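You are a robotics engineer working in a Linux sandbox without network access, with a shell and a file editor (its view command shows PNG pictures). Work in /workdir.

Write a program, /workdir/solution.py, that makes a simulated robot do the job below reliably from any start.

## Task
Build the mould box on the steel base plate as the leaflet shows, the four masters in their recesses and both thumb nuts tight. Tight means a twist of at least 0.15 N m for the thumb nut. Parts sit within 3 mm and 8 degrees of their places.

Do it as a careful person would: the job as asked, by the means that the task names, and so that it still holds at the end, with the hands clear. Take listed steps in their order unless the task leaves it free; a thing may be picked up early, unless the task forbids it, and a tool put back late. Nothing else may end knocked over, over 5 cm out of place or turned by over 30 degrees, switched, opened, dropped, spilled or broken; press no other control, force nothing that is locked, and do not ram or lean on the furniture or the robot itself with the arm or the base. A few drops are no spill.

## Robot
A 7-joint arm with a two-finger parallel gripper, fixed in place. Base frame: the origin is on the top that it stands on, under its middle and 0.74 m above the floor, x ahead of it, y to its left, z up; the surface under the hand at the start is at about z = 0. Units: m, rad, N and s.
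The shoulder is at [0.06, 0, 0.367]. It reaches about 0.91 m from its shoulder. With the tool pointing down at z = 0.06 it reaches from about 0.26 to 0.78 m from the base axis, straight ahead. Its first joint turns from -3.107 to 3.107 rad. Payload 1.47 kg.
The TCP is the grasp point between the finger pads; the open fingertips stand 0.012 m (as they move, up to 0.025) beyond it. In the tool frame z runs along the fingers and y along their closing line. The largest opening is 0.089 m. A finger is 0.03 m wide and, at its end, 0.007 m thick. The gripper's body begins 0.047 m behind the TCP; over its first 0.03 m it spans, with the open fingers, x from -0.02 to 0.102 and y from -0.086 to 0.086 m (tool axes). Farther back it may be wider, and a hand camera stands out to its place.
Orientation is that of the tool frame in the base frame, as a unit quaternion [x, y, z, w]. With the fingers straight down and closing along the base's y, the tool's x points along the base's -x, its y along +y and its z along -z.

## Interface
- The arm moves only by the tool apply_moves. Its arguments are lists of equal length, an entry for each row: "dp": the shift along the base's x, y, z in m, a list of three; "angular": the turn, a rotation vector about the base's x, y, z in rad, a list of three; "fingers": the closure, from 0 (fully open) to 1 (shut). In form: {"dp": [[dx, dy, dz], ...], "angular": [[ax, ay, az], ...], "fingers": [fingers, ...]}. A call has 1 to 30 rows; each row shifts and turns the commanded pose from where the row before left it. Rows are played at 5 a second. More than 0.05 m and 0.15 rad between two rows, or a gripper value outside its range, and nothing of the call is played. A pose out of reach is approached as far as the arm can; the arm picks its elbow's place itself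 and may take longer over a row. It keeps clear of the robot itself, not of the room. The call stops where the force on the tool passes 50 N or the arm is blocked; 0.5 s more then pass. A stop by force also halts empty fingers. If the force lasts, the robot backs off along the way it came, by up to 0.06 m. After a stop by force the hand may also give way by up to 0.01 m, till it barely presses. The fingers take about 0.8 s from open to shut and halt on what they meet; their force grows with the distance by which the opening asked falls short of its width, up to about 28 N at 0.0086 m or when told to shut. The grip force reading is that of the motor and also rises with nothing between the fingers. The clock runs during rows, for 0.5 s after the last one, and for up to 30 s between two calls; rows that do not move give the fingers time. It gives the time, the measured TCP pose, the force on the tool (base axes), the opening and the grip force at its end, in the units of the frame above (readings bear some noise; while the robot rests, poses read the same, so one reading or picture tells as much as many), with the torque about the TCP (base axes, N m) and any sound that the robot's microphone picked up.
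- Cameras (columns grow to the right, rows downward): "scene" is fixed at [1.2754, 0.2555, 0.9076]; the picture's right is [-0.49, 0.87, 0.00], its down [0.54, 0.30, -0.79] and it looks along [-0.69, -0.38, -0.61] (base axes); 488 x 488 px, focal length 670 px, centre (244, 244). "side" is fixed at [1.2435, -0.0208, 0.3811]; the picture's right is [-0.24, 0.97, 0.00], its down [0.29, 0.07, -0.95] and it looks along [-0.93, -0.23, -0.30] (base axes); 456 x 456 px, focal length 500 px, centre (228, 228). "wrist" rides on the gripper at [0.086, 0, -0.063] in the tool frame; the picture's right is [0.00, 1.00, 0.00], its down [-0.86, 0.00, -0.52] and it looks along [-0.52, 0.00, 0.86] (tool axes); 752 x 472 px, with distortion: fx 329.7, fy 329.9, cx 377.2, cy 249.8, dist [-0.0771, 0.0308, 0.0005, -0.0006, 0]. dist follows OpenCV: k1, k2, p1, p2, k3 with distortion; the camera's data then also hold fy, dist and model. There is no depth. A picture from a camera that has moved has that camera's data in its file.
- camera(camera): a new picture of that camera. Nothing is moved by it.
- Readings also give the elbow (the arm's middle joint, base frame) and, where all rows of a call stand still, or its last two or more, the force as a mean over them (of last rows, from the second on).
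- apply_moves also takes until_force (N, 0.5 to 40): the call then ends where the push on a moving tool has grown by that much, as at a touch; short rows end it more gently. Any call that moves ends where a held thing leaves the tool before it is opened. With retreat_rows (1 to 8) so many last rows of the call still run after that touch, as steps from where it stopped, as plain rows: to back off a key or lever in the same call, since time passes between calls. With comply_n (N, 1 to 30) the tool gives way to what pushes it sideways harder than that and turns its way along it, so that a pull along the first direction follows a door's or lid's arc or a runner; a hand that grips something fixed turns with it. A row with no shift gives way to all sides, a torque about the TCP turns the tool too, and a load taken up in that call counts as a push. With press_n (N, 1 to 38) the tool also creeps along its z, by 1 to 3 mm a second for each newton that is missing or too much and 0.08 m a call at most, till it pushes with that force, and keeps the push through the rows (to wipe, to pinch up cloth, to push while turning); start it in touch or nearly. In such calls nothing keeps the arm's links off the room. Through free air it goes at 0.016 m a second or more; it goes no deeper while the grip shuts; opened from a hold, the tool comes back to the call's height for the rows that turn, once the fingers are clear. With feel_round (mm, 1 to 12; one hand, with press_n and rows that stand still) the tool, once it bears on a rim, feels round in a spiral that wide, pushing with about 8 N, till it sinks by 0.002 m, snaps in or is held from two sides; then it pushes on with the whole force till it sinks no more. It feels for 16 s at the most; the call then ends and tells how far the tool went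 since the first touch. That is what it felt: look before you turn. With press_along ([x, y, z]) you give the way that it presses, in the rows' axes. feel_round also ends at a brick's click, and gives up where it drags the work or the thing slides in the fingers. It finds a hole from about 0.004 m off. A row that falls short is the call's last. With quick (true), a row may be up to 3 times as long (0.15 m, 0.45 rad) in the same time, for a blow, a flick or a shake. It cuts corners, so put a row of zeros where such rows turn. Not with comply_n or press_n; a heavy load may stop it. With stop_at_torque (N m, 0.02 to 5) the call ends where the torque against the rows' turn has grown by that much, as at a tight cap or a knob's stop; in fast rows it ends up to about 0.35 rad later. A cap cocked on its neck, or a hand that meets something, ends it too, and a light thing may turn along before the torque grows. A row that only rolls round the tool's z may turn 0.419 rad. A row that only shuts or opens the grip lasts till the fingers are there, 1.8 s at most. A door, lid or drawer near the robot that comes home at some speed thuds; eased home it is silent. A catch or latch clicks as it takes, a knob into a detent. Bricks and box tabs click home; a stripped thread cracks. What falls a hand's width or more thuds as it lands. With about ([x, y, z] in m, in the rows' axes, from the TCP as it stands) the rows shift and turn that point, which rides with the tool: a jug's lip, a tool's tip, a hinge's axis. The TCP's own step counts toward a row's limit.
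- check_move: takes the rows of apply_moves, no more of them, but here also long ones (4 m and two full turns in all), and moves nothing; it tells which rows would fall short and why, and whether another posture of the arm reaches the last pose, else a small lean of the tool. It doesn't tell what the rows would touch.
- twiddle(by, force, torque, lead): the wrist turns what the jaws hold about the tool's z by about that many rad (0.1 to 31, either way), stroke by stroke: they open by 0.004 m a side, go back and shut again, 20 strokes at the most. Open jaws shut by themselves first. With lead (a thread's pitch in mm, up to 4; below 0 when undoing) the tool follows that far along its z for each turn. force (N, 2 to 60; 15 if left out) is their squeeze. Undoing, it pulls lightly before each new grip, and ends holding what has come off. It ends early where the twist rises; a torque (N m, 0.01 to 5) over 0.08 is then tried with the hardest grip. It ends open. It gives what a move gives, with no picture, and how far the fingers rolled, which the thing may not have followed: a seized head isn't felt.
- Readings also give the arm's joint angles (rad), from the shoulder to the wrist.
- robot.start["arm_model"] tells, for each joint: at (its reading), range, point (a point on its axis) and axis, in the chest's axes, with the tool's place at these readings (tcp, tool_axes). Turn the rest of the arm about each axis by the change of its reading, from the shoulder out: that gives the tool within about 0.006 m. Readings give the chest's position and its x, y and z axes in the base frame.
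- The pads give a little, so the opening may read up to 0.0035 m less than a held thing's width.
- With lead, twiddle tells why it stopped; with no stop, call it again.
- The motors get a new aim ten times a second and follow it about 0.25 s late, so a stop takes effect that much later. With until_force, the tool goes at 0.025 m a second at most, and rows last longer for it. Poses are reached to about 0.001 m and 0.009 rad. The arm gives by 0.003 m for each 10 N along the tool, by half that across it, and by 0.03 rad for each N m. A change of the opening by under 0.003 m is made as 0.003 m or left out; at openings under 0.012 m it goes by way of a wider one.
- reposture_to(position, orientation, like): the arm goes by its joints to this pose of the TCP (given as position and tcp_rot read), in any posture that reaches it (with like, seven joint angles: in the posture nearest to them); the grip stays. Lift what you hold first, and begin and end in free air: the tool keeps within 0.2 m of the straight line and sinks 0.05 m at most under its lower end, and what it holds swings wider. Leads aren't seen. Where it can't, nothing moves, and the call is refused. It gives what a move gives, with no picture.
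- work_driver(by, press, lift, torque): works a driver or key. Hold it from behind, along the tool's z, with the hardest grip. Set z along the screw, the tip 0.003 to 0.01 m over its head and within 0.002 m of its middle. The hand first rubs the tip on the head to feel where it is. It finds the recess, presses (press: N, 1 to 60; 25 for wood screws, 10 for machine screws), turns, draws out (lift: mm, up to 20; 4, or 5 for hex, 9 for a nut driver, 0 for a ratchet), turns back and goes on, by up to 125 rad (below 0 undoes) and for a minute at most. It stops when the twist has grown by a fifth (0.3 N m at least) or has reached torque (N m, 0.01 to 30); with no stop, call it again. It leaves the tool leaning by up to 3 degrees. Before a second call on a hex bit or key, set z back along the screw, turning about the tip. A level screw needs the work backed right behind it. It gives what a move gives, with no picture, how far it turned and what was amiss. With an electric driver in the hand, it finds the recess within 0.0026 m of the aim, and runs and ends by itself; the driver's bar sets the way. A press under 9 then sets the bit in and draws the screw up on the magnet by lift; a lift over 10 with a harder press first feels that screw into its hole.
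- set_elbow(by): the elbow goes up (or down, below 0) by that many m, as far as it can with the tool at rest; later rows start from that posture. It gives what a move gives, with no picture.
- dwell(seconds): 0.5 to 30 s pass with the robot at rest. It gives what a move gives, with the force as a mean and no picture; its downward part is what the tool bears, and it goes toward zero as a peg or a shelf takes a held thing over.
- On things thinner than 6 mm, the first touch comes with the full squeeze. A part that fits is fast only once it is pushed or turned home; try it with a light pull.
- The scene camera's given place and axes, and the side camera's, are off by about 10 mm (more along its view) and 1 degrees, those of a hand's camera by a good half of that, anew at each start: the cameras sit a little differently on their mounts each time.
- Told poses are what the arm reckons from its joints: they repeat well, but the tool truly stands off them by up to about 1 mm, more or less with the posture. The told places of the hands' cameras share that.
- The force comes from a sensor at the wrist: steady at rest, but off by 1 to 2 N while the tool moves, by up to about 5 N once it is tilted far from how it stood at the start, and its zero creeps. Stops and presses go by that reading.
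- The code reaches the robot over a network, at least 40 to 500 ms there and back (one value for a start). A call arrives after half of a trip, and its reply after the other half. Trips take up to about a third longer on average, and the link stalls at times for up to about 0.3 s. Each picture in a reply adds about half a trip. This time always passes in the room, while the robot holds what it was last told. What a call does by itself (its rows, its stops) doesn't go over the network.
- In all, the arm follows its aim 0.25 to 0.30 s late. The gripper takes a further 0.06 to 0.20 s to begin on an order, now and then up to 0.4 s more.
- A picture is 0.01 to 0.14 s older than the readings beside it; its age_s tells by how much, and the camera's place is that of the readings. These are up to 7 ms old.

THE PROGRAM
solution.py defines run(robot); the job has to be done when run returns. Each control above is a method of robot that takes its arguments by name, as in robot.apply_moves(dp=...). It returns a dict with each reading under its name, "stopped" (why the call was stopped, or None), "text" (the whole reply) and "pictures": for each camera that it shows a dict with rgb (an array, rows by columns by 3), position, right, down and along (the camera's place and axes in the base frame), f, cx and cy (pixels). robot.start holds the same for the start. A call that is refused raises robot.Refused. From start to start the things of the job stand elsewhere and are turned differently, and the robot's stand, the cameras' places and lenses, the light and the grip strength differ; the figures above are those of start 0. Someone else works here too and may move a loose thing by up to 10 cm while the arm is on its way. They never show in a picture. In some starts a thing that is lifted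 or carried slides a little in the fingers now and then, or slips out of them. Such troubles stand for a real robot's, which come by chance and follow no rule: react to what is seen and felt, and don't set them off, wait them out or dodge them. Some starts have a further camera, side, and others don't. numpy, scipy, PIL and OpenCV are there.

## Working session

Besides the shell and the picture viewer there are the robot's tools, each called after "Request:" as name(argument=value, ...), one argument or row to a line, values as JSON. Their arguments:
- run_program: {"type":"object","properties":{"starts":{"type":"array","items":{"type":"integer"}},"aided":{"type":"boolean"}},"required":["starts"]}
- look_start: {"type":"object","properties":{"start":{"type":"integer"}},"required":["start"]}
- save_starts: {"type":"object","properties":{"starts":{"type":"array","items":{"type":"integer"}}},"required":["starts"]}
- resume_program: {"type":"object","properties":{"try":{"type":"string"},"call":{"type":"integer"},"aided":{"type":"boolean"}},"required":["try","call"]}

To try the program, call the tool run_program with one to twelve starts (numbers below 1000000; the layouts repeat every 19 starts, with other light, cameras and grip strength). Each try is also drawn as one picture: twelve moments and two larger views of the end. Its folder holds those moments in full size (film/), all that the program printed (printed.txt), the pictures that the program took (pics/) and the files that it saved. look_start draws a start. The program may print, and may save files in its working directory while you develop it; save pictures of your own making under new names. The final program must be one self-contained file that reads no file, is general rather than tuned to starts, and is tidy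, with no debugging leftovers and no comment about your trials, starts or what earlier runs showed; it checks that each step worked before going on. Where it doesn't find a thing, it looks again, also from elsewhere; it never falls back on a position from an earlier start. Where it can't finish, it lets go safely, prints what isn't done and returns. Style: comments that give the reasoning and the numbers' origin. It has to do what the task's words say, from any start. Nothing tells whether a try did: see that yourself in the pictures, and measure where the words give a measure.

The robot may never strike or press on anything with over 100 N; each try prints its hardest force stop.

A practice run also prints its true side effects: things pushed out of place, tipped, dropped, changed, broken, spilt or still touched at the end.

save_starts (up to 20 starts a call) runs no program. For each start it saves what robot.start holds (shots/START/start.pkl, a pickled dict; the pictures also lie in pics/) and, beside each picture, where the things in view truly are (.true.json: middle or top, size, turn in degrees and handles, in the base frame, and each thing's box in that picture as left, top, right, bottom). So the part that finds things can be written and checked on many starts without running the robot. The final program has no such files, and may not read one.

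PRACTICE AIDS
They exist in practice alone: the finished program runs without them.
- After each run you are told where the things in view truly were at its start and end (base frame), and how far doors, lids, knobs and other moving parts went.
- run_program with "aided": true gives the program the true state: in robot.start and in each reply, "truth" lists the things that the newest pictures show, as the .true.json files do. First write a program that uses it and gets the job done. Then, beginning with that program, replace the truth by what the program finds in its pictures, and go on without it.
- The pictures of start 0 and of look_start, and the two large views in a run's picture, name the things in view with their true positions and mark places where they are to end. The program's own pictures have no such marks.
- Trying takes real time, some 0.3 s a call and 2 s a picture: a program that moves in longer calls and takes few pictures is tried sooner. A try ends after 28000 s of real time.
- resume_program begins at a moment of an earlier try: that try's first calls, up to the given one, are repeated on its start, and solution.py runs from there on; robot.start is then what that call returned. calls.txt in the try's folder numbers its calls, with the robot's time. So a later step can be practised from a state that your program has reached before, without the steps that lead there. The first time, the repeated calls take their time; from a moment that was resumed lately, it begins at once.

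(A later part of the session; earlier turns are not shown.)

```bash
cd /workdir; cat src/d_bench.py
```

```text
# ------------------------------------------------------------------------------------------ bench

class Thing:
    def __init__(self, kind, pose):
        self.kind, self.pose = kind, pose


STOCK = {RACK: 1, FRAME: 1, POST: 4, LONG_WALL: 2, SHORT_WALL: 2, TEARDROP: 1, HEART: 1, RING: 1, HEXAGON: 1, NUT: 2}
WALLS = (LONG_WALL, SHORT_WALL)
SLAB = block(-80, 180, -125, 320, 0, 105)  # what the robot is bolted to
LEAFLET_FOOT, LEAFLET_LEAN, LEAFLET_TOP = 166.0, 27 * DEG, 270.0  # the row of leaflets behind the plate
OVER_LOOSE = 54.0  # nothing loose is taller than a post, 44 mm
UPRIGHT_REACH = (265.0, 660.0)  # from the shoulder, where the upright tool is free at any height
UPRIGHT_ARM = (405.0, 200.0)  # the tool's reach and height at which the upper arm stands straight up
# The part of the bench that is searched, in the plate's frame, and two rounds of looks that cover it.
FIELD_CENTRE, FIELD_HALF = (0, -90), (420, 270)
SURVEYS = [[(230, 20), (170, -200), (0, 20), (-60, -220), (-270, -170), (-230, 20)],
           [(330, 60), (290, -110), (120, 70), (120, -90), (60, -250), (-120, -100), (-120, 70), (-200, -250),
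            (-330, -80), (-330, 60)]]


class Bench:
    """What is known of the things on the bench, and how to look at them and move among them."""

    def __init__(self, robot):
        self.arm = Arm(robot)
        self.plate = self.clutter = None
        self.rack = None  # where it was seen last
        self.loose = []
        self.built = []  # with their places in the plate's frame
        self.doubted = []  # things that were not there on a closer look
        self.load = None  # the held thing, with its pose in the tool's frame

    # Moving about.

    def assembly(self):
        """What has been built on the plate, as solids."""
        return carried(self.plate, [(thing.kind, thing.pose) for thing in self.built])

    def solids(self, but=None):
        loose = [(thing.kind, thing.pose) for thing in self.loose if thing is not but]
        return loose + self.assembly() + carried(self.plate, [(PLATE, np.eye(4)), *PLATE.studs])

    def distances(self, points, but=None):
        """How far each point is from anything known but the bench's top, up to 30 mm."""
        if self.plate is None:
            return np.minimum(30, points[:, 2] - LEAFLET_TOP)
        _, y, z = move(inv(self.plate), points).T
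        leaflet = np.maximum((LEAFLET_FOOT - y) * np.cos(LEAFLET_LEAN) + z * np.sin(LEAFLET_LEAN), z - LEAFLET_TOP)
        least = np.minimum(30, leaflet)
        for prism, pose in [SLAB, *self.solids(but)]:
            near = (z < 140) & (np.linalg.norm(points - pose[:3, 3], axis=1) < np.hypot(*prism.half) + prism.height + 30)
            if near.any():
                least[near] = np.minimum(least[near], prism.distance(move(inv(pose), points[near])))
        return least

    def room(self, points, but=None):
        return self.distances(points, but).min()

    def hull(self):
        """Points on the hand and on what it holds, in the tool's frame."""
        points = hand_points(self.arm.width, 10)
        if self.load:
            (x, y), top = self.load.kind.half, self.load.kind.height
            points = np.vstack([points, move(self.load.pose, skin([(-x, x, -y, y, 0, top)], 8))])
        return points

    def hub(self, radius, bearing, height, wrist):
        position = self.arm.shoulder + radius * np.array([np.cos(bearing), np.sin(bearing)])
        return downward([*position, height], bearing + wrist)

    def travel(self, goal):
        """Goes up, across and down to `goal`, as low as the things between allow."""
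        arm = self.arm
        near = apart(arm.pose, goal) < 200 and np.linalg.norm(rotvec(goal @ inv(arm.pose))) < 0.3
        for leg in (self.hop if near else self.swing)(goal, self.hull()):
            stop = leg()
            if stop:
                raise Setback(f'the arm stopped on its way ({stop})')
        if np.linalg.norm((arm.measured() - goal)[:3, 3]) > 4:
            arm.pose = arm.measured()
            raise Setback('the arm fell short of a pose')

    def passable(self, poses, hull):
        """Whether the hand keeps 9 mm from what is known, and clears beads and the like, 25 mm high."""
        return all(points[:, 2].min() > 30 and self.room(points) > 9 for points in (move(pose, hull) for pose in poses))

    def hop(self, goal, hull):
        """The legs of a short way, straight across."""
        arm = self.arm
        for height in max(arm.pose[2, 3], goal[2, 3]) + np.arange(0, 300, 10):
            a, b = (raised(pose, height - pose[2, 3]) for pose in (arm.pose, goal))
            if self.passable(segment(a, b, 10), hull):
                return [lambda: arm.follow(segment(arm.pose, a, 15) + segment(a, b, 20) + segment(b, goal, 15))]
        raise Setback('there is no free way for the hand')

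    def swing(self, goal, hull):
        """The legs of a long way: upright, in an arc round the base, the wrist turning at one end."""
        arm, ends = self.arm, []
        for pose in (arm.pose, goal):
            radius, bearing = arm.polar(pose)
            ends.append([np.clip(radius, *UPRIGHT_REACH), bearing, pose[2, 3], arm.wrist(pose)])
        floor = OVER_LOOSE + hull[:, 2].max()
        for height, turn_at in ((floor + 15 * k, side) for k in range(22) for side in (1, 0)):
            a, b = np.maximum(ends, [0, -np.inf, height, -np.inf])
            length = np.hypot(a[0] - b[0], 500 * (a[1] - b[1])) + abs(a[2] - b[2])
            shares = (1 - np.cos(np.linspace(0, PI, int(length / (14 if self.load else 20)) + 3))) / 2
            arc = [self.hub(*(a + (b - a) * share)[:3], (b, a)[turn_at][3]) for share in shares]
            turn = [self.hub(*(a, b)[turn_at][:3], wrist) for wrist in np.linspace(a[3], b[3], int(abs(a[3] - b[3]) / 0.14) + 2)]
            above = [raised(pose, end[2] - pose[2, 3]) for pose, end in ((arm.pose, a), (goal, b))]
            out, back = segment(above[0], self.hub(*a), 25), segment(self.hub(*b), above[1], 25)
            if self.passable(out + turn + arc + back, hull):
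                return [lambda: arm.follow(segment(arm.pose, above[0], 20) + out),
                        lambda: arm.settle(arc[:1] if turn_at else turn) if abs(arm.swivel) > 0.5 or not turn_at else None,
                        lambda: arm.follow(arc[1:]),
                        lambda: arm.settle(turn if turn_at else arc[-1:]),
                        lambda: arm.follow(back + segment(above[1], goal, 20))]
        raise Setback('there is no free way for the hand')

    def unfold(self):
        """Brings back an elbow that has swung far round. With the upper arm upright, the tool hardly moves."""
        arm, (reach, height) = self.arm, UPRIGHT_ARM
        high = raised(arm.pose, max(0, height - arm.pose[2, 3]))
        goal = self.hub(reach, arm.polar(high)[1], height, arm.wrist(high))
        arm.follow(segment(arm.pose, high, 15) + segment(high, goal, 15))
        arm.settle([goal])

    def viewpoint(self, spot, height, lean=25 * DEG, wrists=(0, 1, -1, 2, -2)):
        """A tool pose from which the camera, `height` over the bench, looks at `spot`."""
        bearing = self.arm.polar(at(*spot))[1]
        for pull in np.arange(0, 400, 30):
            for wrist in wrists:
                pose = downward([0, 0, 0], bearing + wrist, lean)
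                eye = pose @ self.arm.seat
                pose[:3, 3] = [*spot, 0] + eye[:3, 2] * height / eye[2, 2] - eye[:3, 3]
                radius, own = self.arm.polar(pose)
                pose[:2, 3] += np.sign(450 - radius) * pull * np.array([np.cos(own), np.sin(own)])
                if self.arm.posture(pose) is not None and self.room(move(pose, self.hull())) > 15:
                    return pose
        raise Setback('a place cannot be looked at')

    def look_at(self, spot, height, **how):
        self.travel(self.viewpoint(spot, height, **how))
        return self.arm.look()

    # Finding the plate.

    def find_plate(self):
        """Looks from high up: where the scene camera points, then all round the front of the robot."""
        scene = camera_pose(self.arm.robot.start['pictures']['scene'])
        spots = [(scene[:3, 3] - scene[:3, 2] * scene[2, 3] / scene[2, 2])[:2]]
        spots += [self.hub(500, bearing * DEG, 0, 0)[:2, 3] for bearing in (-35, 0, 35, -70, 70)]
        for spot in spots:
            view = self.look_at(spot, 430)
            (pose, _), = search(PLATE, [view], at(*spot), (300, 300), 2.0)
            pose, met = max((sight_plate(view, pose @ at(yaw=turn), 12) for turn in (0, PI)), key=lambda f: f[1])
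            print(f'plate? {pose[:3, 3].round(1)} {yaw_of(pose) / DEG:.1f} {met:.2f}')  # DEBUG
            if met > 0.5:
                self.plate = at(*pose[:2, 3], 0, yaw_of(pose))
                return
        raise Impasse('the base plate was not found')

    def calibrate(self):
        """Finds how the camera truly sits on the hand, from views of the plate all round.

        The camera's told place is some 5 mm off, against 0.8 mm of play. Different headings show its
        offset across the tool, and views aimed at different ends of the plate show its turn.
        """
        views = [self.look_at(move(self.plate, [x, y, 0])[:2], height, lean=0, wrists=(wrist, 0.8 * wrist))
                 for wrist, x, y, height in ((-2.6, 0, -20, 175), (-1.3, 35, 0, 200), (0, -35, -20, 175),
                                             (0, 40, 10, 230), (1.3, -35, 0, 200), (2.6, 20, -20, 175))]
        fits = [sight_plate(view, self.plate, 36) for view in views]
        for _ in range(2):
            print('calib', [round(float(met), 2) for _, met in fits])  # DEBUG
            good = [(view, pose) for view, (pose, met) in zip(views, fits) if met > 0.55]
            if len(good) < 3:
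                raise Impasse('the base plate does not show well enough to calibrate the camera')
            self.arm.mount, self.plate = solve_mount(good, self.plate)
            for view in views:
                view.pose = view.told @ self.arm.mount
            fits = [fit(PLATE, self.plate, [view], AFLOAT) for view in views]

    def track_plate(self, view, solids=()):
        """The plate as this view shows it, errors of the arm included. Notes it if it has shifted."""
        solids = [*solids, *self.assembly()]
        pose, met = fit(PLATE, self.plate, [view], (2, 2, 0.6, 1e-4, 1e-4, 0.02), solids, (8, 5, 3, 2, 1.5))
        print(f' plate {met:.2f} {(pose - self.plate)[:3, 3].round(1)} {wrap(yaw_of(pose) - yaw_of(self.plate)) / DEG:.1f}')  # DEBUG
        if met < 0.45:
            view = self.look_at(self.plate[:2, 3], 330)
            (pose, _), = search(PLATE, [view], self.plate, (130, 130), 1.5, np.arange(-45, 45.1, 1.5) * DEG)
            pose, met = fit(PLATE, pose, [view], solids=carried(pose @ inv(self.plate), self.assembly()))
            if met > 0.45:
                self.plate = pose
            raise Setback('the base plate is not where it was')
        if apart(pose, self.plate) > 1.2 or abs(rotvec(pose @ inv(self.plate))[2]) > 0.4 * DEG:
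            self.plate = raised(pose, -pose[2, 3])
        return pose

    # Finding the parts.

    def things(self, *kinds):
        return [thing for thing in self.loose if thing.kind in kinds]

    def missing(self, kind):
        return STOCK[kind] - sum(thing.kind is kind for thing in [*self.loose, *self.built, self.load] if thing)

    def vacant(self, kind, pose):
        """Whether a part could be there: before the leaflets, in nothing known, and no look-alike."""
        points, normals = kind.surface
        core = points - 1.5 * normals / (np.linalg.norm(normals, axis=1, keepdims=True) + 1e-9)
        core = move(pose @ kind.middle, core)
        # The plate's solid has no recesses, so their level doesn't count.
        return (np.mean((self.distances(core) < 0) & (abs(core[:, 2] - 14.5) > 1.5)) < 0.3
                and move(inv(self.plate), pose[:3, 3])[1] < LEAFLET_FOOT
                and sum(thing.kind is kind and apart(pose, thing.pose) < 10 for thing in self.doubted) < 2)

    def standing(self, kind, views, centre, half):
        """Candidates (merit, pose) for a part that stands as it was laid out; walls do so in the rack."""
        if kind in WALLS:
            guesses = [search(kind, views, rack.pose @ at(0, y, RACK_FLOOR), (12, 1), 1.0, [0])[0]
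                       for rack in self.things(RACK) for y in GROOVES]
        else:
            guesses = search(kind, views, centre, half, 1.5 if kind in (FRAME, RACK) else 1.0, count=STOCK[kind] + 6)
        if kind is RACK and self.rack is not None:
            # Under a fallen wall it can seem one groove off, so its last place gets the benefit of the doubt.
            guesses += [(pose, score + 0.3) for pose, score in search(kind, views, self.rack, (2, 2), 1.5, [0])]
        for pose, score in guesses:
            if self.vacant(kind, pose):
                pose, met = fit(kind, pose, views, solids=self.solids())
                # The rack's lines are partly behind the walls, which aren't known yet.
                yield min(score, 1) + met + 0.25 * (kind is RACK), pose

    def gaps(self, kind, pose):
        """How far the points of a part are from the bench or what stands on it."""
        points = move(pose @ kind.middle, kind.surface[0])
        return np.minimum(points[:, 2], self.distances(points))

    def fit_fallen(self, kind, pose, views):
        """Fits (pose, merit) of a part that may lie any way. Most come to rest on a face, so that is tried too."""
        solids = self.solids()
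        pose, met = fit(kind, pose, views, (4, 4, 4, 0.15, 0.15, 0.15), solids, (6, 4, 3, 2, 1.5), pose @ kind.middle)
        # It can't be sunk into anything, and is not likely to hang in the air.
        fits = [(pose, met - 0.07 * np.clip(abs(self.gaps(kind, pose).min()) - 1, 0, 4))]
        axis, pivot = pose[:3, abs(pose[2, :3]).argmax()], at(*(pose @ kind.middle)[:3, 3])
        level = pivot @ twist([0, 0, 0, *np.cross(axis, [0, 0, np.sign(axis[2])])]) @ inv(pivot) @ pose
        if abs(axis[2]) > np.cos(15 * DEG):
            misfit, lift = min((abs(np.percentile(self.gaps(kind, raised(level, lift)), 4)) + 0.01 * abs(lift), lift)
                               for lift in np.arange(-8, 8.1, 0.5))
            if misfit < 1:
                level, met = fit(kind, raised(level, lift), views, STANDING, solids, pivot=pivot)
                fits.append((level, met + 0.08))
        return max(fits, key=lambda found: found[1])

    def leaning_planes(self):
        """The planes in which the frame can lean on the box: on its top or, astride a corner, up to 18 mm lower."""
        tops = [(x, y, SHOULDER) for x in (-67, 67) for y in (-53, 53)] + [(x, 0, STUD_TIP) for x in (-STUD_X, STUD_X)]
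        for tilt in np.array([10, 19, 28, 37]) * DEG:
            for downhill in np.linspace(0, 2 * PI, int(40 * np.sin(tilt)) + 1, endpoint=False):
                slope = at(yaw=downhill) @ twist([0, 0, 0, 0, tilt, 0])
                x, y, z = max(move(inv(slope), tops), key=lambda point: point[2])
                for sunk in (0, 9, 18):
                    yield self.plate @ slope @ at(x + 15, y / 2, z - sunk)

    def fallen_frame(self, views, centre, half):
        """Candidates (merit, pose) for the frame. It has no colour to go by, so planes are searched for its outline."""
        found = []
        for planes, within, cell in (([raised(centre, z) for z in range(0, 71, 10)], half, 1.5),
                                     (self.leaning_planes(), (80, 100), 2.5)):
            if max((merit for merit, _ in found), default=0) < 1.6:
                guesses = [search(FRAME, views, plane, within, cell)[0] for plane in planes]
                for pose, _ in sorted(guesses, key=lambda guess: -guess[1])[:8]:
                    pose, met = self.fit_fallen(FRAME, self.fit_fallen(FRAME, pose, views)[0], views)
                    found.append((min(search(FRAME, views, pose, (2, 2), 1.5, [0])[0][1], 1) + met, pose))
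        return found

    def fallen(self, kind, views, centre, half):
        """Candidates (merit, pose) for a part that has fallen and may lie any way, on anything."""
        if kind is FRAME:
            yield from self.fallen_frame(views, centre, half)
            return
        solids = self.solids()
        alike = [(other, pose) for other, pose in solids if other is kind or {other, kind} == {NUT, HEXAGON}]
        maps = [colour_map(kind, view, alike) for view in views]
        guesses = [pose for spot in colour_blobs(views, maps, centre, half, 3) for pose in tumble(kind, views, maps, spot)]
        if kind is NUT:  # the same head, with the neck on its other side
            guesses += [pose @ twist([0, 0, 20, PI, 0, 0]) for pose in guesses]
        if kind in WALLS:  # lying flat: on the bench, the rack or the plate, the masters, the posts
            guesses += [pose @ twist([0, 18, 2, PI / 2, 0, 0]) for z in (0, 7, 15, 25, 52)
                        for pose, _ in search(kind.flat, views, raised(centre, z), half, 1.5, count=2)]
        fits = [self.fit_fallen(kind, pose, views) for pose in guesses]
        fits += [fit(kind, pose, views, solids=solids) for _, pose in self.standing(kind, views, centre, half)]
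        for pose, met in fits:
            middle = (pose @ kind.middle)[None]
            filled, area = colour_fill(kind, views, maps, middle[:, :3, :3], middle[:, :3, 3])
            yield met + 0.7 * (filled / area)[0] + 0.45, kind.topside(pose)

    def detect(self, views, centre, half, lost=()):
        """Adds to the loose things what is missing from the stock and shows here; `lost` kinds may have fallen."""
        for kinds in ([RACK], list(STOCK)[1:], lost):
            way = self.fallen if kinds is lost else self.standing
            # The other jobs' beads and trinkets lie beyond the ends of this job's mat.
            found = [(merit - 0.25 * np.clip((abs(move(inv(self.plate), pose[:3, 3])[0]) - 280) / 100, 0, 1), kind, pose)
                     for kind in filter(self.missing, kinds) for merit, pose in way(kind, views, centre, half)]
            found.sort(key=lambda entry: -entry[0])
            for kind in filter(self.missing, kinds):  # DEBUG
                print(' ', kind.name, ' '.join([f'{m:.2f}@{(p @ k.middle)[0, 3]:.0f},{(p @ k.middle)[1, 3]:.0f},{(p @ k.middle)[2, 3]:.0f}/{tilt_of(p) / DEG:.0f}' for m, k, p in found if k is kind][:self.missing(kind) + 1]))  # DEBUG
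            for merit, kind, pose in found:
                # A merit is about 1 for the outline plus 1 for the colour. A fallen part can pass for
                # a standing one, so doubtful ones wait until all the ways to lie are compared.
                least = 1.6 if kind in lost and kinds is not lost else 1.25
                if merit > least and self.missing(kind) and self.vacant(kind, pose):
                    self.loose.append(Thing(kind, pose))
                    self.rack = pose if kind is RACK else self.rack

    def look_round(self, spot, height):
        """Three views of a spot from all sides: slanting, to avoid glare, and aimed past it, to clear the fingers."""
        bearing = self.arm.polar(at(*spot))[1]
        return [self.look_at(move(at(*spot, 0, bearing + wrist), [-40, 0, 0])[:2], height, lean=0,
                             wrists=(wrist, 0.7 * wrist)) for wrist in (-2.1, 0, 2.1)]

    def seek(self, spot, lost):
        """Looks anew at all that lies within 14 cm of `spot`, where something has been moved or has fallen."""
        views = self.look_round(spot, 260)
        former = [thing for thing in self.loose if apart(thing.pose, at(*spot)) < 90]
        self.loose = [thing for thing in self.loose if thing not in former]
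        self.detect(views, at(*spot), (140, 140), lost)
        for thing in former:
            self.recall(thing, views)

    def recall(self, thing, views):
        """Keeps a thing that wasn't found anew, say half hidden by a fallen one, if it still shows where it was."""
        kind = thing.kind
        if self.missing(kind) and self.vacant(kind, thing.pose):
            pose, met = self.fit_fallen(kind, thing.pose, views)
            print(f'  recall {kind.name} {met:.2f}')  # DEBUG
            if met > 0.5:
                self.loose.append(Thing(kind, pose))

    def inspect(self, thing):
        """Looks closely at how a small fallen thing lies."""
        spot = (thing.pose @ thing.kind.middle)[:2, 3]
        views = self.look_round(spot, 175)
        self.loose.remove(thing)
        self.detect(views, at(*spot), (40, 40), [thing.kind])
        self.recall(thing, views)

    def survey(self, spots, lost=()):
        """Looks over all the bench around the plate; notes the parts, and where else it isn't bare."""
        views = [self.look_at(move(self.plate, [*spot, 0])[:2], 310) for spot in spots]
        self.detect(views, self.plate @ at(*FIELD_CENTRE), FIELD_HALF, lost)
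        x, y = np.meshgrid(*(np.arange(c - h, c + h, 2.0) for c, h in zip(FIELD_CENTRE, FIELD_HALF)))
        plane = move(self.plate, np.stack([x, y, np.full_like(x, 8)], -1))
        total, weights = 0.02, 0.02
        for view in views:
            _, (xx, _, yy), weight = view.redraw(plane)
            total, weights = total + weight * (xx + yy) / (xx + yy + 0.5 ** 2), weights + weight
        self.clutter = total / weights

    def clutter_at(self, points):
        """How busy the bench looks under these points on average, from 0 (bare) to 1 (edges, or never seen)."""
        cells = (move(inv(self.plate), points)[:, :2] - FIELD_CENTRE + FIELD_HALF) / 2
        return map_coordinates(self.clutter, cells.T[::-1], order=1, cval=1).sum() / max(len(points), 1)
```

```bash
cd /workdir; sed -n 1,330p src/e_job.py
```

```text
# ----------------------------------------------------------------------------------------- grasps

class Grasp:
    """A way to hold a part: the tool's pose in the part's frame, and the fingers' openings.

    The fingers close along the y of `grip` and come down its z, leaning towards its x. Its origin
    ends up `depth` behind the fingertips, and `side` off their middle towards their lower corner.
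    """

    def __init__(self, grip, width, lean=0.0, side=0.0, depth=0.0):
        self.width, self.opening, self.release = width, max(width + 10, 14), max(width + 4, 12.5)
        self.tool = grip @ downward([0, 0, 0], 0, lean) @ at(side * np.sign(lean), 0, depth - tip_reach(width))


def upright_grasps(kind):
    return [Grasp(at(x, y, kind.tip, closing + turn), width)
            for x, y, closing, width in kind.grips for turn in (-PI / 2, PI / 2)]


def wall_spots(kind):
    """Where along a wall it can be held: first as for setting it in, then at its middle and ends."""
    return list(dict.fromkeys([x for x, *_ in kind.grips] + [0, kind.half[0] - 12, 12 - kind.half[0]]))


def holds(kind):
    """All pairs of faces by which a part can be lifted: a point between them, their normal, their distance."""
    grips = kind.grips
    if kind is FRAME:  # anywhere on a long bar, or across an ear
        grips = [(x, y, PI / 2, 15) for x in (-28, 0, 28) for y in (-45.5, 45.5)] + [(x, 0, 0, 42) for x in (-73, 73)]
    if kind in WALLS:
        grips = [(x, 0, PI / 2, 4) for x in wall_spots(kind)]
    found = [((x, y, z), (np.cos(closing), np.sin(closing), 0), width) for x, y, closing, width in grips
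             for z in {POST: (12, 32), NUT: (10,)}.get(kind, (kind.tip + 4,))]
    if kind in WALLS or kind in RECESSES:  # by top and underside
        found += [((x, 0, kind.height / 2), (0, 0, 1), kind.height) for x in ((0, -15, 15) if kind in WALLS else (0,))]
    return found


# The hand's far side meets the bench at a lean of 57 degrees, its camera at -34, its flank at a roll of 52.
LEANS = np.array([0, 10, -10, 20, -20, 26, -26, 32, -32, 38, 44, 50, 55]) * DEG
PAD_SPOTS = [(0, 8), (8, 4), (0, 4), (4, 2.5), (11, 2.5), (0, 1.2)]  # (side, depth), the firmest first
RELEASES = [downward([0, 0, 0], 0, lean) for lean in np.arange(-36, 57, 4) * DEG]
RELEASES += [twist([0, 0, 0, roll * DEG, 0, 0]) @ downward([0, 0, 0], 0) for roll in (-46, -30, -15, 15, 30, 46)]


def leaning_grasps(thing):
    """Grasps of a part in any lie, as lists of the same grasp from deep to shallow, with their slant."""
    up = thing.pose[2, :3]
    for point, normal, width in holds(thing.kind):
        slope = np.arcsin(min(1, abs(up @ normal)))
        if slope < (50 if width < 5 else 25) * DEG:
            for y in (np.array(normal), -np.array(normal)):
                x = np.cross(y, up) / np.cos(slope)
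                grip = rigid(np.column_stack([x, y, np.cross(x, y)]), point)
                # A flat wall is 4 mm high, and the fingertips must not stand out under it.
                spots = PAD_SPOTS[-1:] if thing.kind in WALLS and normal[2] else PAD_SPOTS
                for lean in LEANS:
                    yield slope + abs(lean), [Grasp(grip, width, lean, *spot) for spot in spots]


def best_release(kind, held, width):
    """How to tilt the hand to put down a part that is `held` so: (how bad that is, the tool's pose).

    The part should come out upright, and low enough not to drop. What leans less than 25 degrees
    settles upright; a master on its edge falls flat from 45. A wall held by its edges is laid flat.
    """
    hand, part, options = hand_points(max(width + 4, 12.5), 16), move(held @ kind.middle, kind.surface[0]), []
    for tool in RELEASES:
        pose = kind.topside(tool @ held)
        tilt = np.arccos(min(1, abs(pose[2, 1]))) if lies_flat(kind, held) else tilt_of(pose)
        low_hand, low_part = (move(tool, points)[:, 2].min() for points in (hand, part))
        drop = max(0, low_part - low_hand + 0.5)
        options.append((tilt / DEG / (4 if kind is POST else 8) + (drop / 2.5) ** 2 + 0.5 * (1 + tool[2, 2]),
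                        raised(tool, drop - low_part)))
    return min(options, key=lambda option: option[0])


def lies_flat(kind, held):
    """Whether this is a wall held by its long edges."""
    return kind in WALLS and abs(held[1, 2]) > 0.7


def away(tool, by):
    """A tool pose drawn back as steeply as the pads allow."""
    up = np.array([0, 0, 1]) - tool[2, 1] * tool[:3, 1]
    return at(*by * up / np.linalg.norm(up)) @ tool


# -------------------------------------------------------------------------------------------- job

# The leaflet's steps: what goes where, in the plate's frame. The first two masters lie diagonally, so
# that the fingers have room between them; each post turns its slots to its neighbours.
STEPS = [Thing(kind, at(*xy, RECESS_FLOOR)) for kind, xy in RECESSES.items()]
STEPS += [Thing(POST, at(*xy, SOCKET_FLOOR, k * PI / 2)) for k, xy in enumerate(SOCKETS)]
STEPS += [Thing(SHORT_WALL, at(x, 0, PLATE_TOP, PI / 2)) for x in (-57, 57)]
STEPS += [Thing(LONG_WALL, at(0, y, PLATE_TOP)) for y in (-43, 43)]
STEPS += [Thing(FRAME, at(z=SHOULDER))]
STEPS += [Thing(NUT, at(x, 0, SHOULDER + FRAME.height)) for x in (-STUD_X, STUD_X)]


def mouth(kind):
    """The height at which a part's underside first meets what it goes into."""
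    return STUD_TIP if kind in (FRAME, NUT) else SHOULDER if kind in WALLS else PLATE_TOP


def turns(kind):
    """The turns about its axis that leave a part as it is."""
    return [at(yaw=yaw) for yaw in np.arange(0, 2 * PI - 0.01, kind.period or 15 * DEG)]


# Guesses at how a part may have slid between the pads: shifts and turns in the tool's frame.
SMALL_SLIDES = [(0, 0, z, 0, 0, 0) for z in (0, 2.5, 5, 7.5)]
LARGE_SLIDES = [(x, 0, z, 0, turn * DEG, 0) for x in (-4, 0, 4) for z in (-3, 1, 5, 9) for turn in (-7, 0, 7)]
# Where to try, one after the other, when a part catches on a rim: (along, across, turn in degrees).
TAPS = [(0, 0, 0), (0, 0, 0), (0, 1, 0), (0, -1, 0), (1.2, 0, 0), (-1.2, 0, 0), (0, 0, 1.2), (0, 0, -1.2),
        (1.2, 1.2, 0), (-1.2, -1.2, 0), (1.2, -1.2, 0), (-1.2, 1.2, 0), (2.5, 0, 0), (-2.5, 0, 0), (0, 2, 0), (0, -2, 0)]
AWKWARD = 9.0  # the cost of a plan with under a millimetre of room, or with grasps that have failed
AUDITS = (4, 8, 12, 15)  # the counts of parts after the masters, the posts, the walls and the nuts
TIGHT = 0.25  # N m: the 0.15 asked, and a margin for the sensor
DRAG = 35.0  # a hemmed-in thing is drawn this far: a finger's width and some room
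OVERHANG = 13.0  # a flat wall is laid to jut out so far, short of half its width
SCOOPS = (40 * DEG, 48 * DEG)  # slopes of the pad that goes under it: the flattest that clears the bench, and one for cramped places


class Job(Bench):
    """The work itself."""

    def __init__(self, robot):
        super().__init__(robot)
        self.grasp = None  # of the held thing
        self.failed = []  # tool poses where the fingers got nothing
        self.stale = []  # spots where things may no longer be as they are known

    # Choosing a grasp.

    def cost(self, tool, opening, but=None):
        """How awkward a tool pose is: little room, a wrist near its end; infinite if it can't be had."""
        points = move(tool, hand_points(opening))
        room = self.room(points, but) if points[:, 2].min() > 0 else 0
        joints = self.arm.posture(tool) if room > 0.3 else None
        if joints is None or self.arm.posture(raised(tool, 70)) is None:
            return np.inf
        return 4 / min(room, 12) + 0.1 * joints[6] ** 2 + 3 * self.clutter_at(points[points[:, 2] < 30])

    def pick_cost(self, thing, grasp):
        tool = thing.pose @ grasp.tool
        spent = sum(np.allclose(tool, other, atol=3) and np.allclose(tool[:3, :3], other[:3, :3], atol=0.4)
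                    for other in self.failed)
        return self.cost(tool, grasp.opening, thing) + 2 * spent

    def placing(self, kind, held, release, goal, but=None):
        """The best of the like ways to set a part that is `held` so at `goal`: (cost, the goal so turned)."""
        options = [(self.cost(raised(self.plate @ goal @ turn @ inv(held), 2), release, but), goal @ turn)
                   for turn in turns(kind)[::1 if kind.period else 2]]
        return min(options, key=lambda option: option[0])

    def plan(self, thing, goal):
        """The best upright grasp that both takes a thing and sets it at `goal`: (cost, grasp)."""
        best, setting = (np.inf, None), None
        for grasp in upright_grasps(thing.kind) if tilt_of(thing.pose) < 50 * DEG else ():
            picking = self.pick_cost(thing, grasp)
            if picking < best[0]:
                if setting is None or len(turns(thing.kind)) <= 2:  # all grasps of a round or six-sided part set alike
                    setting = self.placing(thing.kind, inv(grasp.tool), grasp.release, goal, thing)[0]
                best = min(best, (picking + setting, grasp), key=lambda plan: plan[0])
        return best

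    def awkward_grasp(self, thing):
        """A grasp for a thing that can't go straight to its place, by which it can be put down better."""
        options = []
        for slant, grasps in leaning_grasps(thing):
            for shallow, grasp in enumerate(grasps):
                if move(thing.pose @ grasp.tool, hand_points(grasp.opening, 16))[:, 2].min() > 0:
                    badness = best_release(thing.kind, inv(grasp.tool), grasp.width)[0]
                    options.append((badness + 2 * slant + 0.3 * shallow, grasp))
        best = np.inf, None
        for badness, grasp in sorted(options, key=lambda option: option[0]):
            if badness < best[0]:
                best = min(best, (badness + self.pick_cost(thing, grasp), grasp), key=lambda option: option[0])
        print(f'  awkward {best[0]:.1f} of {len(options)}')  # DEBUG
        return best[1]

    def drag_plan(self, thing):
        """How to draw a hemmed-in thing into the open, the shut fingers on its top: their first and last pose."""
        body = move(thing.pose @ thing.kind.middle, thing.kind.surface[0])
        top = body[body[:, 2] > body[:, 2].max() - 1]
        spot = top.mean(0) if thing.kind is not FRAME else top[self.distances(top + [0, 0, 25], thing).argmax()]
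        halo = skin([(-45, 45, -45, 45, 10, 90)], 15) + [*spot[:2], 0]
        least = min(self.room(body, thing), 1) - 0.7

        def openness(shift):
            free = all(self.room(body + shift[:3, 3] * share, thing) > least for share in (0.1, 0.3, 0.6, 1))
            return free * (self.distances(move(shift, halo), thing).mean() - 20 * self.clutter_at(move(shift, body)))

        shifts = sorted((at(yaw=a) @ at(DRAG) @ at(yaw=-a) for a in np.arange(0, 360, 20) * DEG), key=openness, reverse=True)
        tools = [downward(spot, heading * DEG, lean * DEG) @ at(0, side, -tip_reach(0)) for side in (0, 4, -4)
                 for lean in (0, -20, 20, 40) for heading in range(0, 360, 30)]
        for shift in shifts:
            options = [(sum(self.cost(raised(pose, 6), 0, thing) for pose in (tool, shift @ tool)), tool) for tool in tools]
            cost, tool = min(options, key=lambda option: option[0])
            if cost < np.inf and openness(shift) > 0:
                return tool, shift @ tool
        return None

    def scoop_plan(self, thing):
        """How to get the lower pad 10 mm under the edge of a flat wall that juts out: (cost, tool, grasp)."""
        kind, best = thing.kind, (np.inf, None, None)
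        sunk = RACK.height + 2 - (thing.pose @ kind.middle)[2, 3]  # on the rack, its height is known better than seen
        lie = raised(thing.pose, sunk if abs(sunk) < 4.5 else 0)
        for pose in (lie, lie @ twist([0, 0, kind.height, 0, PI, 0])) if abs(lie[2, 1]) > 0.98 else ():
            up = np.sign(pose[2, 1])
            for slope, x, turn in product(SCOOPS, wall_spots(kind), (0, PI)):
                grasp, steep = Grasp(at(x, 0, kind.height - 10, turn), 4), pose @ twist([0, 0, 0, -up * slope, 0, 0])
                grasp.opening = 15.3 / np.cos(slope)  # the upper fingertip passes 3 mm over the wall
                tool = steep @ at(y=up * (grasp.opening / 2 - 2)) @ grasp.tool
                tool = at(*(pose - steep)[:3] @ [0, 0, kind.height, 1]) @ raised(tool, -1.5)
                second_best = 2 * (slope > SCOOPS[0]) + 2 * (x not in [grip[0] for grip in kind.grips])
                if second_best < best[0]:
                    cost = self.cost(tool, grasp.opening, thing) + second_best
                    best = min(best, (cost, tool, grasp), key=lambda plan: plan[0])
        return best

    def rests(self, kind, held, tool):
        """Where a wall can be put down for another grasp: flat and jutting over the rack, or in a groove."""
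        middle = tool @ held @ kind.middle
        centred = inv(at(*middle[:2, 3], 0, yaw_of(middle))) @ tool
        for rack in self.things(RACK):
            for side in range(4):
                edge, reach = rack.pose @ at(yaw=side * PI / 2), RACK.half[side % 2] + OVERHANG - kind.height / 2
                if lies_flat(kind, held):
                    for along, turn in product((0, -25, 25), (-PI / 2, PI / 2)):
                        yield edge @ at(reach, along, RACK.height, turn) @ centred
                elif side % 2 == 0 and tilt_of(kind.topside(tool @ held)) < 10 * DEG:
                    for y in GROOVES:
                        yield edge @ at(0, y, RACK_FLOOR) @ inv(held)

    def free_spot(self, goal):
        """The tool's pose for putting the held thing down where it can be taken better."""
        kind, held = self.load.kind, self.load.pose
        _, tool = best_release(kind, held, self.grasp.width)
        body = move(held @ kind.middle, kind.surface[0])

        def onward(tool):
            """The cost of putting it down there and taking it again."""
            cost, thing = self.cost(raised(tool, 1), self.grasp.release), Thing(kind, kind.topside(tool @ held))
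            if goal is not None and cost < np.inf and tilt_of(thing.pose) < 25 * DEG:
                return cost + self.plan(Thing(kind, at(*thing.pose[:3, 3], yaw_of(thing.pose))), goal)[0]
            return cost

        if kind in WALLS:
            options = [(onward(rest) + (self.scoop_plan(Thing(kind, rest @ held))[0] if lies_flat(kind, held) else 0), rest)
                       for rest in self.rests(kind, held, tool) if self.room(move(raised(rest, 1.5), body)) > 0.3]
            cost, rest = min(options, key=lambda option: option[0], default=(np.inf, None))
            print('  rests', np.round([c for c, _ in options], 1))  # DEBUG
            if cost < np.inf:
                return rest
        centred = at(*-(tool @ held @ kind.middle)[:2, 3]) @ tool
        spots = [move(self.plate, [x, y, 0]) for x in range(-260, 261, 15) for y in range(-270, 121, 15)]
        tools = [at(*spot, self.arm.polar(at(*spot))[1] + wrist) @ centred for spot in spots
                 for wrist in np.arange(-2.4, 2.5, 0.6) if 330 < self.arm.polar(at(*spot))[0] < 620]
        (x, y), top = np.array(kind.half) + 12, kind.height + 12
        halo = move(held, skin([(-x, x, -y, y, -12, top)], 8))
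        # 10 cm of way weigh as much as one edge across the spot.
        tools.sort(key=lambda tool: apart(tool, self.arm.pose) / 1000 + self.clutter_at(move(tool, halo)))
        free = (tool for tool in tools if self.room(move(tool, halo)) > 8 and self.cost(tool, self.grasp.release) < 2)
        for tool in islice(free, 40):
            if onward(tool) < AWKWARD:
                return tool
        raise Setback(f'there is no room to put the {kind.name} down')

    # Taking a part.

    def confirm(self, thing, view):
        """Measures a loose thing in a close view. False if it isn't there."""
        kind, guesses, freedom = thing.kind, [thing.pose], np.array(STANDING)
        centre = (thing.pose @ kind.middle)[:3, 3]
        if kind in WALLS:  # its far end is behind the fingers, so its place lengthwise is kept
            freedom[0] = 0.5
        elif tilt_of(thing.pose) < 0.01:
            yaws = np.arange(-12, 12.1, 3) * DEG if kind.period else [0]
            guesses.append(search(kind, [view], thing.pose, (12, 12), 0.5 if max(kind.half) < 20 else 1.0, yaws)[0][0])
        fits = [fit(kind, guess, [view], freedom, self.solids(thing), pivot=at(*centre, yaw_of(guess))) for guess in guesses]
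        pose, met = fits[int(fits[-1][1] > fits[0][1] + 0.05)]
        print(f'  near: met {met:.2f} moved {move(inv(thing.pose), pose[:3, 3]).round(1)} {rotvec(pose @ inv(thing.pose))[2] / DEG:.1f}')  # DEBUG
        if kind is POST and tilt_of(pose) < 15 * DEG:
            pose = pose @ at(yaw=slot_turn(pose, [view]) * PI / 2)
        if met > 0.4:
            thing.pose = pose if kind.period else at(*(pose @ kind.middle)[:3, 3] - centre) @ thing.pose
        return met > 0.4

    def approach(self, thing, tool, opening, rise):
        """Goes to over `tool` and looks once more, as the thing may have been moved. Gives the tool, updated."""
        kind, own = thing.kind, inv(thing.pose) @ tool
        self.arm.fingers(opening)
        for _ in range(3):
            before = thing.pose
            # From straight above, a wall would show nothing but its top.
            self.travel(away(before @ own, rise) @ at(y=20 * (kind in WALLS and tilt_of(before) < 0.2)))
            if not self.confirm(thing, self.arm.look()):
                self.doubted.append(thing)
                raise Setback(f'the {kind.name} is not where it was seen')
            if apart(before, thing.pose) < 5 and abs(rotvec(thing.pose @ inv(before))[2]) < 0.1:
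                break
            if self.cost(thing.pose @ own, opening, thing) == np.inf:
                raise Setback(f'the {kind.name} needs another grasp')
        return thing.pose @ own

    def grip(self, thing, grasp, stop):
        """Shuts the fingers on a thing unless the hand met something, and checks what they hold."""
        arm, tool = self.arm, self.arm.pose
        if not stop:
            arm.fingers(0)
        print(f'  grip {arm.width:.1f} of {grasp.width} stop {stop} err {(arm.measured() - tool)[:3, 3].round(1)} F {arm.reading["force"]}')  # DEBUG
        if stop or not max(2, grasp.width - 4) < arm.width < grasp.width + 2.5:
            self.failed.append(thing.pose @ grasp.tool)
            arm.fingers(grasp.opening)
            arm.line(away(arm.pose, 45), 8)
            raise Setback(f'the fingers did not get the {thing.kind.name}')
        self.loose.remove(thing)
        self.load, self.grasp, arm.holding = Thing(thing.kind, inv(grasp.tool)), grasp, True

    def threaded(self, thing):
        """The step of a nut that is on its thread already, and so must not be lifted; else None."""
        pose = inv(self.plate) @ thing.pose
        return next((step for step in STEPS if step.kind is thing.kind is NUT and step not in self.built
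                     and apart(pose, step.pose) < 3 and SHOULDER < pose[2, 3] < STUD_TIP - 2), None)

    def take(self, thing, grasp):
```

```bash
cd /workdir; sed -n 331,660p src/e_job.py
```

```text
        arm, kind = self.arm, thing.kind
        top = move(thing.pose @ kind.middle, kind.surface[0])[:, 2].max()
        tips = move(thing.pose @ grasp.tool, skin(finger_boxes(grasp.opening)[:2], 16))[:, 2].min()
        rise = top - tips + 22
        tool = self.approach(thing, thing.pose @ grasp.tool, grasp.opening, rise)
        stop = (arm.follow(segment(arm.pose, away(tool, rise - 14), 6) + [away(tool, rise - 14)])
                or arm.line(away(tool, 2.5 * lies_flat(kind, inv(grasp.tool))), 5, until_force=6))
        if lies_flat(kind, inv(grasp.tool)) and not stop:
            # It is only 4 mm thick, so the fingertips feel for what it lies on.
            arm.line(raised(tool, -8), 0.6, until_force=3.5)
            print(f'  ground {(arm.measured() - tool)[2, 3]:.1f}')  # DEBUG
            arm.line(raised(arm.pose, 1.5))  # they come 1.1 mm forward as they shut
        self.grip(thing, grasp, stop)
        step = self.threaded(thing)
        if step:
            self.finish(step)
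        else:
            arm.line(away(arm.pose, 20), 5)

    def scoop(self, thing, tool, grasp):
        """Takes a flat wall by its faces where it juts out. It swings into line with the pads as they rise."""
        arm = self.arm
        tool = self.approach(thing, tool, grasp.opening, 45)
        stop = arm.line(away(tool, 20), 5) or arm.line(tool, 2, until_force=5)
        if not stop:
            arm.fingers(0)
            print(f'  scoop {arm.width:.1f} F {arm.reading["force"]}')  # DEBUG
            arm.line(raised(tool, 35), 3)
        self.grip(thing, grasp, stop)

    def drag(self, thing, first, last):
        arm = self.arm
        print(f'  drag {(last - first)[:2, 3].round()} lean {np.arccos(-first[2, 2]) / DEG:.0f}')  # DEBUG
        shift = last @ inv(first)
        first = self.approach(thing, first, 0, 30)
        arm.line(raised(first, 9), 5, until_force=5) or arm.line(raised(first, -4), 0.8, until_force=4)
        print(f'  touch {(arm.pose - first)[2, 3]:.1f} F {arm.reading["force"]}')  # DEBUG
        arm.line(shift @ arm.pose, 3, press_n=8, press_along=[0, 0, -1])
        arm.pose = arm.measured()
        print(f'  dragged F {arm.reading["force"]} {arm.reading["stopped"]}')  # DEBUG
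        arm.line(raised(arm.pose, 30), 6)
        arm.fingers(30)
        self.doubt(arm.pose)

    # Setting it down.

    def gauge(self, view):
        """Measures how the held part sits in the fingers; it may have slid down since it was taken."""
        kind, solids, pivot = self.load.kind, self.solids(), view.tool @ at(z=20)
        guess, fits = inv(pivot) @ view.tool @ self.load.pose, []
        for slides, freedom, doubt in ((SMALL_SLIDES, (1, 0.4, 0.25, 0.001, 0.002, 0.02), 0.07),
                                       (LARGE_SLIDES, (2, 0.4, 2, 0.004, 0.04, 0.03), 0.2)):
            for slide in slides:
                pose, met = fit(kind, pivot @ twist(slide) @ guess, [view], freedom, solids, (5, 3, 2, 1.5), pivot)
                # Down and back look alike from the camera, but things slide down.
                astray = (inv(view.tool) @ pose - self.load.pose)[0, 3]
                fits.append((met - doubt * any(slide) - 0.04 * abs(astray), pose))
            met, held = max(fits, key=lambda found: found[0])
            if met > 0.55:
                break
        d = inv(view.tool) @ held @ inv(self.load.pose)  # DEBUG
        print(f'  held {met:.2f} {(inv(view.tool) @ held - self.load.pose)[:3, 3].round(1)} {(rotvec(d) / DEG).round(1)}', end='')  # DEBUG
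        self.load.pose = inv(view.tool) @ held

    def aim(self, goal):
        """The tool's pose that has the held part at `goal`.

        The part and the plate are measured in one picture, so that the errors of both cancel.
        """
        view = self.arm.look()
        self.gauge(view)
        part = view.tool @ self.load.pose
        place = self.track_plate(view, [(self.load.kind, part)]) @ goal
        if not self.load.kind.period:
            place = at(*place[:3, 3], yaw_of(part))
        return place @ inv(self.load.pose)

    def lower(self, tool, depth):
        """One try at going down to `tool` through a mouth `depth` higher. Gives how far it stops short."""
        arm, over = self.arm, raised(tool, depth + 3.5)
        clear = raised(arm.pose, max(0, (over - arm.pose)[2, 3]))
        arm.follow(segment(arm.pose, clear, 3) + segment(clear, over, 3) + [over])
        # The arm stands up to 1 mm off its aim, and keeps over half of that on the way down.
        tool = at(*0.6 * (over - arm.measured())[:2, 3]) @ tool
        # It stops 0.3 s late: at 3 mm a second the push stays under 8 N, and nothing turns in the fingers.
        if not arm.line(raised(tool, max(depth - 5, -4)), 0.6, until_force=3.5):
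            arm.line(raised(tool, -4), 1.5, until_force=5)
        short = (arm.measured() - tool)[2, 3]
        print(f'  lower short {short:.1f} err {(arm.measured() - tool)[:2, 3].round(1)} F {arm.reading["force"]} T {arm.reading["wrist_torque"]}')  # DEBUG
        return short

    def insert(self, tool, depth):
        """Brings the held part down to `tool` by touch. False, and the part lifted, if it doesn't go in."""
        arm, kind, part = self.arm, self.load.kind, tool @ self.load.pose
        # Where the part has slid, the depth reached doesn't prove that it is in.
        slid = abs((self.load.pose @ kind.middle - inv(self.grasp.tool) @ kind.middle)[2, 3]) > 1
        if kind in WALLS or kind is FRAME:
            # Rubbing about would tip the loose posts over, so these tap for the way in.
            for x, y, turn in TAPS:
                if self.lower(part @ at(x, y, 0, turn * DEG) @ inv(self.load.pose), depth) < depth / 2:
                    return True
        elif (self.lower(tool, depth) < 1.1 and not slid) or kind is NUT:
            return True
        else:
            t0 = arm.reading['time_s']  # DEBUG
            arm.follow([arm.pose] * 2, press_n=8, feel_round=3)
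            arm.pose = arm.measured()
            print(f'  feel short {(arm.pose - tool)[2, 3]:.1f} off {(inv(tool) @ arm.pose)[:2, 3].round(1)} t {arm.reading["time_s"] - t0:.1f} F {arm.reading["force"]}')  # DEBUG
            if (arm.pose - tool)[2, 3] < max(1.7, depth / 2):
                return True
        arm.line(raised(arm.pose, 14), 4)
        return False

    def let_go(self):
        arm, kind = self.arm, self.load.kind
        top = move(arm.pose @ self.load.pose @ kind.middle, kind.surface[0])[:, 2].max()
        tips = move(arm.pose, skin(finger_boxes(self.grasp.release)[:2], 16))[:, 2].min()
        arm.fingers(self.grasp.release)
        self.load = None
        arm.line(away(arm.pose, top - tips + 22), 6)

    def put_down(self, goal=None):
        """Puts the held thing down, so that another grasp can take it to `goal`."""
        arm, kind = self.arm, self.load.kind
        tool = self.free_spot(goal)
        pose = kind.topside(tool @ self.load.pose)
        print(f'  put down at {pose[:3, 3].round()} tilt {tilt_of(pose) / DEG:.0f} tool {np.arccos(-tool[2, 2]) / DEG:.0f}')  # DEBUG
        self.travel(raised(tool, 32))
        if kind in WALLS and tilt_of(pose) < 10 * DEG:
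            self.insert(tool, RACK.height - RACK_FLOOR)
        elif not arm.line(raised(tool, 10), 5, until_force=5):
            arm.line(raised(tool, -4), 1, until_force=4)
        print(f'  down {(arm.measured() - tool)[2, 3]:.1f}')  # DEBUG
        self.let_go()
        self.doubt(pose @ kind.middle)

    def screw(self):
        """Runs the held nut down its stud, 5.5 turns of 1 mm, and tightens it. Gives whether it got tight."""
        arm = self.arm
        arm.holding = False
        for _ in range(4):
            z = arm.measured()[2, 3]  # DEBUG
            stop = arm.call('twiddle', by=20, force=15, torque=TIGHT, lead=1.0)
            print('  twiddle', round(arm.pose[2, 3] - z, 1), arm.reading['fingers rolled'], stop, arm.reading['force'], arm.reading['wrist_torque'])  # DEBUG
            if stop and 'torque asked' in stop:
                return True
        return False

    # Checking.

    def sits(self, thing, views, plate, freedom):
        """Whether a built part shows in its place, by a margin on the 3 mm and 8 degrees asked."""
        kind, place = thing.kind, plate @ thing.pose
        others = [solid for solid in self.solids() if solid[0] is not kind or apart(solid[1], place) > 5]
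        pose, met = fit(kind, place, views, freedom, others, pivot=place @ kind.middle)
        off = inv(place @ kind.middle) @ pose @ kind.middle
        print(f'  sits {kind.name} {met:.2f} {off[:3, 3].round(1)} {(rotvec(off) / DEG).round(1)}')  # DEBUG
        if kind is POST and not any(other.kind in WALLS for other in self.built) and slot_turn(pose, views):
            return False
        limit = 1.9 if kind in RECESSES else 2.5  # a master on the rim of its recess is only 3 mm off
        return met > 0.5 and np.linalg.norm(off[:3, 3]) < limit and np.linalg.norm(rotvec(off)) < 6 * DEG

    def audit(self):
        """Looks at the build from three sides. What isn't in its place counts as loose again."""
        views = self.look_round(self.plate[:2, 3], 240)
        plate = self.track_plate(views[1])
        # What the frame or a nut has closed in was checked before, and can't shift any more.
        last = next((kind for kind in (NUT, FRAME) if any(thing.kind is kind for thing in self.built)), None)
        wrong = [thing for thing in self.built if last in (None, thing.kind)
                 and not self.sits(thing, views, plate, (1.5, 1.5, 1.5, 0.04, 0.04, 0.05))]
        if wrong:
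            self.built = [thing for thing in self.built if thing not in wrong]
            self.doubt(plate)
            raise Setback(f'the {wrong[0].kind.name} does not sit in its place')

    # The steps.

    def doubt(self, pose):
        """Notes that things about this place need a fresh look."""
        if all(apart(pose, other) > 50 for other in self.stale):
            self.stale.append(pose)

    def locate(self, kind):
        """Makes sure that a loose part of this kind is known, and how it lies."""
        lost, surveys = WALLS if kind in WALLS else (kind,), list(SURVEYS)
        while self.stale or not self.things(kind):
            known = list(self.loose)
            if self.stale:
                self.seek(self.stale.pop()[:2, 3], lost)
            elif surveys:
                self.survey(surveys.pop(0), lost)
            else:
                raise Impasse(f'the {kind.name} was not found')
            for thing in self.things(kind):
                if thing not in known and tilt_of(thing.pose) > 0.01 and max(kind.half) < 20:
                    self.inspect(thing)

    def pick_up(self, steps):
        """Takes a part for one of these steps, if possible so that it can go straight to its place."""
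        self.locate(steps[0].kind)
        things = self.things(*(step.kind for step in steps))
        # What has fallen onto the plate would be in the way of the others.
        things = [thing for thing in things
                  if PLATE.outline(*move(inv(self.plate) @ thing.pose, [0, 0, thing.kind.height / 2])[:2]) < 10] or things
        for step in steps:
            plans = [(*self.plan(thing, step.pose), thing) for thing in things if thing.kind is step.kind]
            cost, grasp, thing = min(plans, key=lambda plan: plan[0], default=(np.inf, None, None))
            print(f'{step.kind.name}: cost {cost:.2f} t {self.arm.reading["time_s"]:.0f}')  # DEBUG
            if cost < AWKWARD:
                return self.take(thing, grasp)
        things.sort(key=lambda thing: -thing.pose[2, 3])
        for thing in things:
            cost, *how = self.scoop_plan(thing) if thing.kind in WALLS else [np.inf]
            if cost < np.inf:
                return self.scoop(thing, *how)
        for thing in things:
            grasp = self.awkward_grasp(thing)
            if grasp:
                return self.take(thing, grasp)
        for thing in things:
            poses = self.drag_plan(thing)
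            if poses:
                return self.drag(thing, *poses)
        self.doubt(things[0].pose)
        raise Setback(f'the {things[0].kind.name} cannot be reached')

    def fit_in(self, step):
        """Sets the held part into its place, or puts it down if it can't be done from this grasp."""
        kind, held = self.load.kind, self.load.kind.topside(downward([0, 0, 0], 0) @ self.load.pose)
        self.load.pose = inv(downward([0, 0, 0], 0)) @ held
        cost, goal = self.placing(kind, self.load.pose, self.grasp.release, step.pose)
        if tilt_of(held) > 9 * DEG or cost == np.inf:
            return self.put_down(step.pose)
        depth = mouth(kind) - goal[2, 3]
        self.travel(raised(self.plate @ goal, depth + 12) @ inv(self.load.pose))
        if not any(self.insert(self.aim(goal), depth) for _ in range(2)):
            self.put_down(step.pose)
            self.audit()
            raise Setback(f'the {kind.name} does not go into its place')
        self.finish(step)

    def finish(self, step):
        """Lets go of the part in its place, a nut once it is tight, and checks the result."""
        fast = step.kind is not NUT or self.screw()
        self.let_go()
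        if not fast:
            raise Setback('the thumb nut does not get tight')
        self.built.append(step)
        if step.kind in WALLS:  # from straight above, one that hangs askew in its slots would look right
            self.travel(raised(self.arm.pose, 20) @ at(y=40))
        view = self.arm.look()
        if not self.sits(step, [view], self.track_plate(view), (1, 1, 0.5, 0.01, 0.01, 0.05)) or len(self.built) in AUDITS:
            self.audit()

    def advance(self):
        """Does what is next: takes a part, sets it into its place, or puts it down for a better grasp."""
        steps = [step for step in STEPS if step not in self.built]
        # The walls go in in any order. A fallen one comes last, as it needs the rack empty.
        steps = [step for step in steps if step.kind in WALLS] if steps[0].kind in WALLS else steps[:1]
        if not self.load:
            for rack in self.things(RACK) if steps[0].kind in WALLS else ():
                self.doubt(rack.pose)  # the walls rock in their grooves when a neighbour is taken
            self.pick_up(steps)
        if self.load:
            self.fit_in(next(step for step in STEPS if step not in self.built and step.kind is self.load.kind))

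    def prepare(self):
        self.arm.fingers(30)
        self.find_plate()
        self.calibrate()
        self.survey(SURVEYS[0])
        self.stale = []

    def recover(self):
        """After a setback: frees fingers that hold no part, doubts what lies under them, and rights the arm."""
        arm = self.arm
        if not arm.holding:
            self.load = None
            self.doubt(arm.pose @ at(z=20))
            if arm.closure == 1:
                arm.fingers(max(arm.width + 4, 12.5))
        if abs(arm.swivel) > 1.3 and self.plate is not None:
            self.unfold()

    def work(self):
        most, rounds, troubled = 0, 0, False
        while len(self.built) < len(STEPS):
            most, rounds = max(most, len(self.built)), 0 if len(self.built) > most else rounds + 1
            if rounds > 14:  # a fallen wall alone takes up to four rounds
                raise Impasse('the same step keeps failing')
            try:
                if troubled:
                    troubled = False
                    self.recover()
                if self.clutter is None:
                    self.prepare()
                self.advance()
            except Setback as setback:
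                print(f'Trying again: {setback}.')
                troubled = True

    def withdraw(self):
        """Leaves a held part on the bench, or else on whatever is under it, and takes the hand away."""
        arm = self.arm
        with suppress(Setback):
            if arm.holding:
                self.put_down()
        with suppress(Setback):
            if arm.holding:
                arm.line(raised(arm.pose, -arm.pose[2, 3]), 3, until_force=4)
                self.let_go()
        with suppress(Setback):
            self.recover()
            arm.line(raised(arm.pose, max(0, 180 - arm.pose[2, 3])), 15)


def run(robot):
    job = Job(robot)
    try:
        job.work()
        print('The mould box is built, and both thumb nuts are tight.')
    except Impasse as impasse:
        job.withdraw()
        undone = ', '.join(step.kind.name for step in STEPS if step not in job.built)
        print(f'Not finished, as {impasse}. Still to be put in: {undone}.')
```

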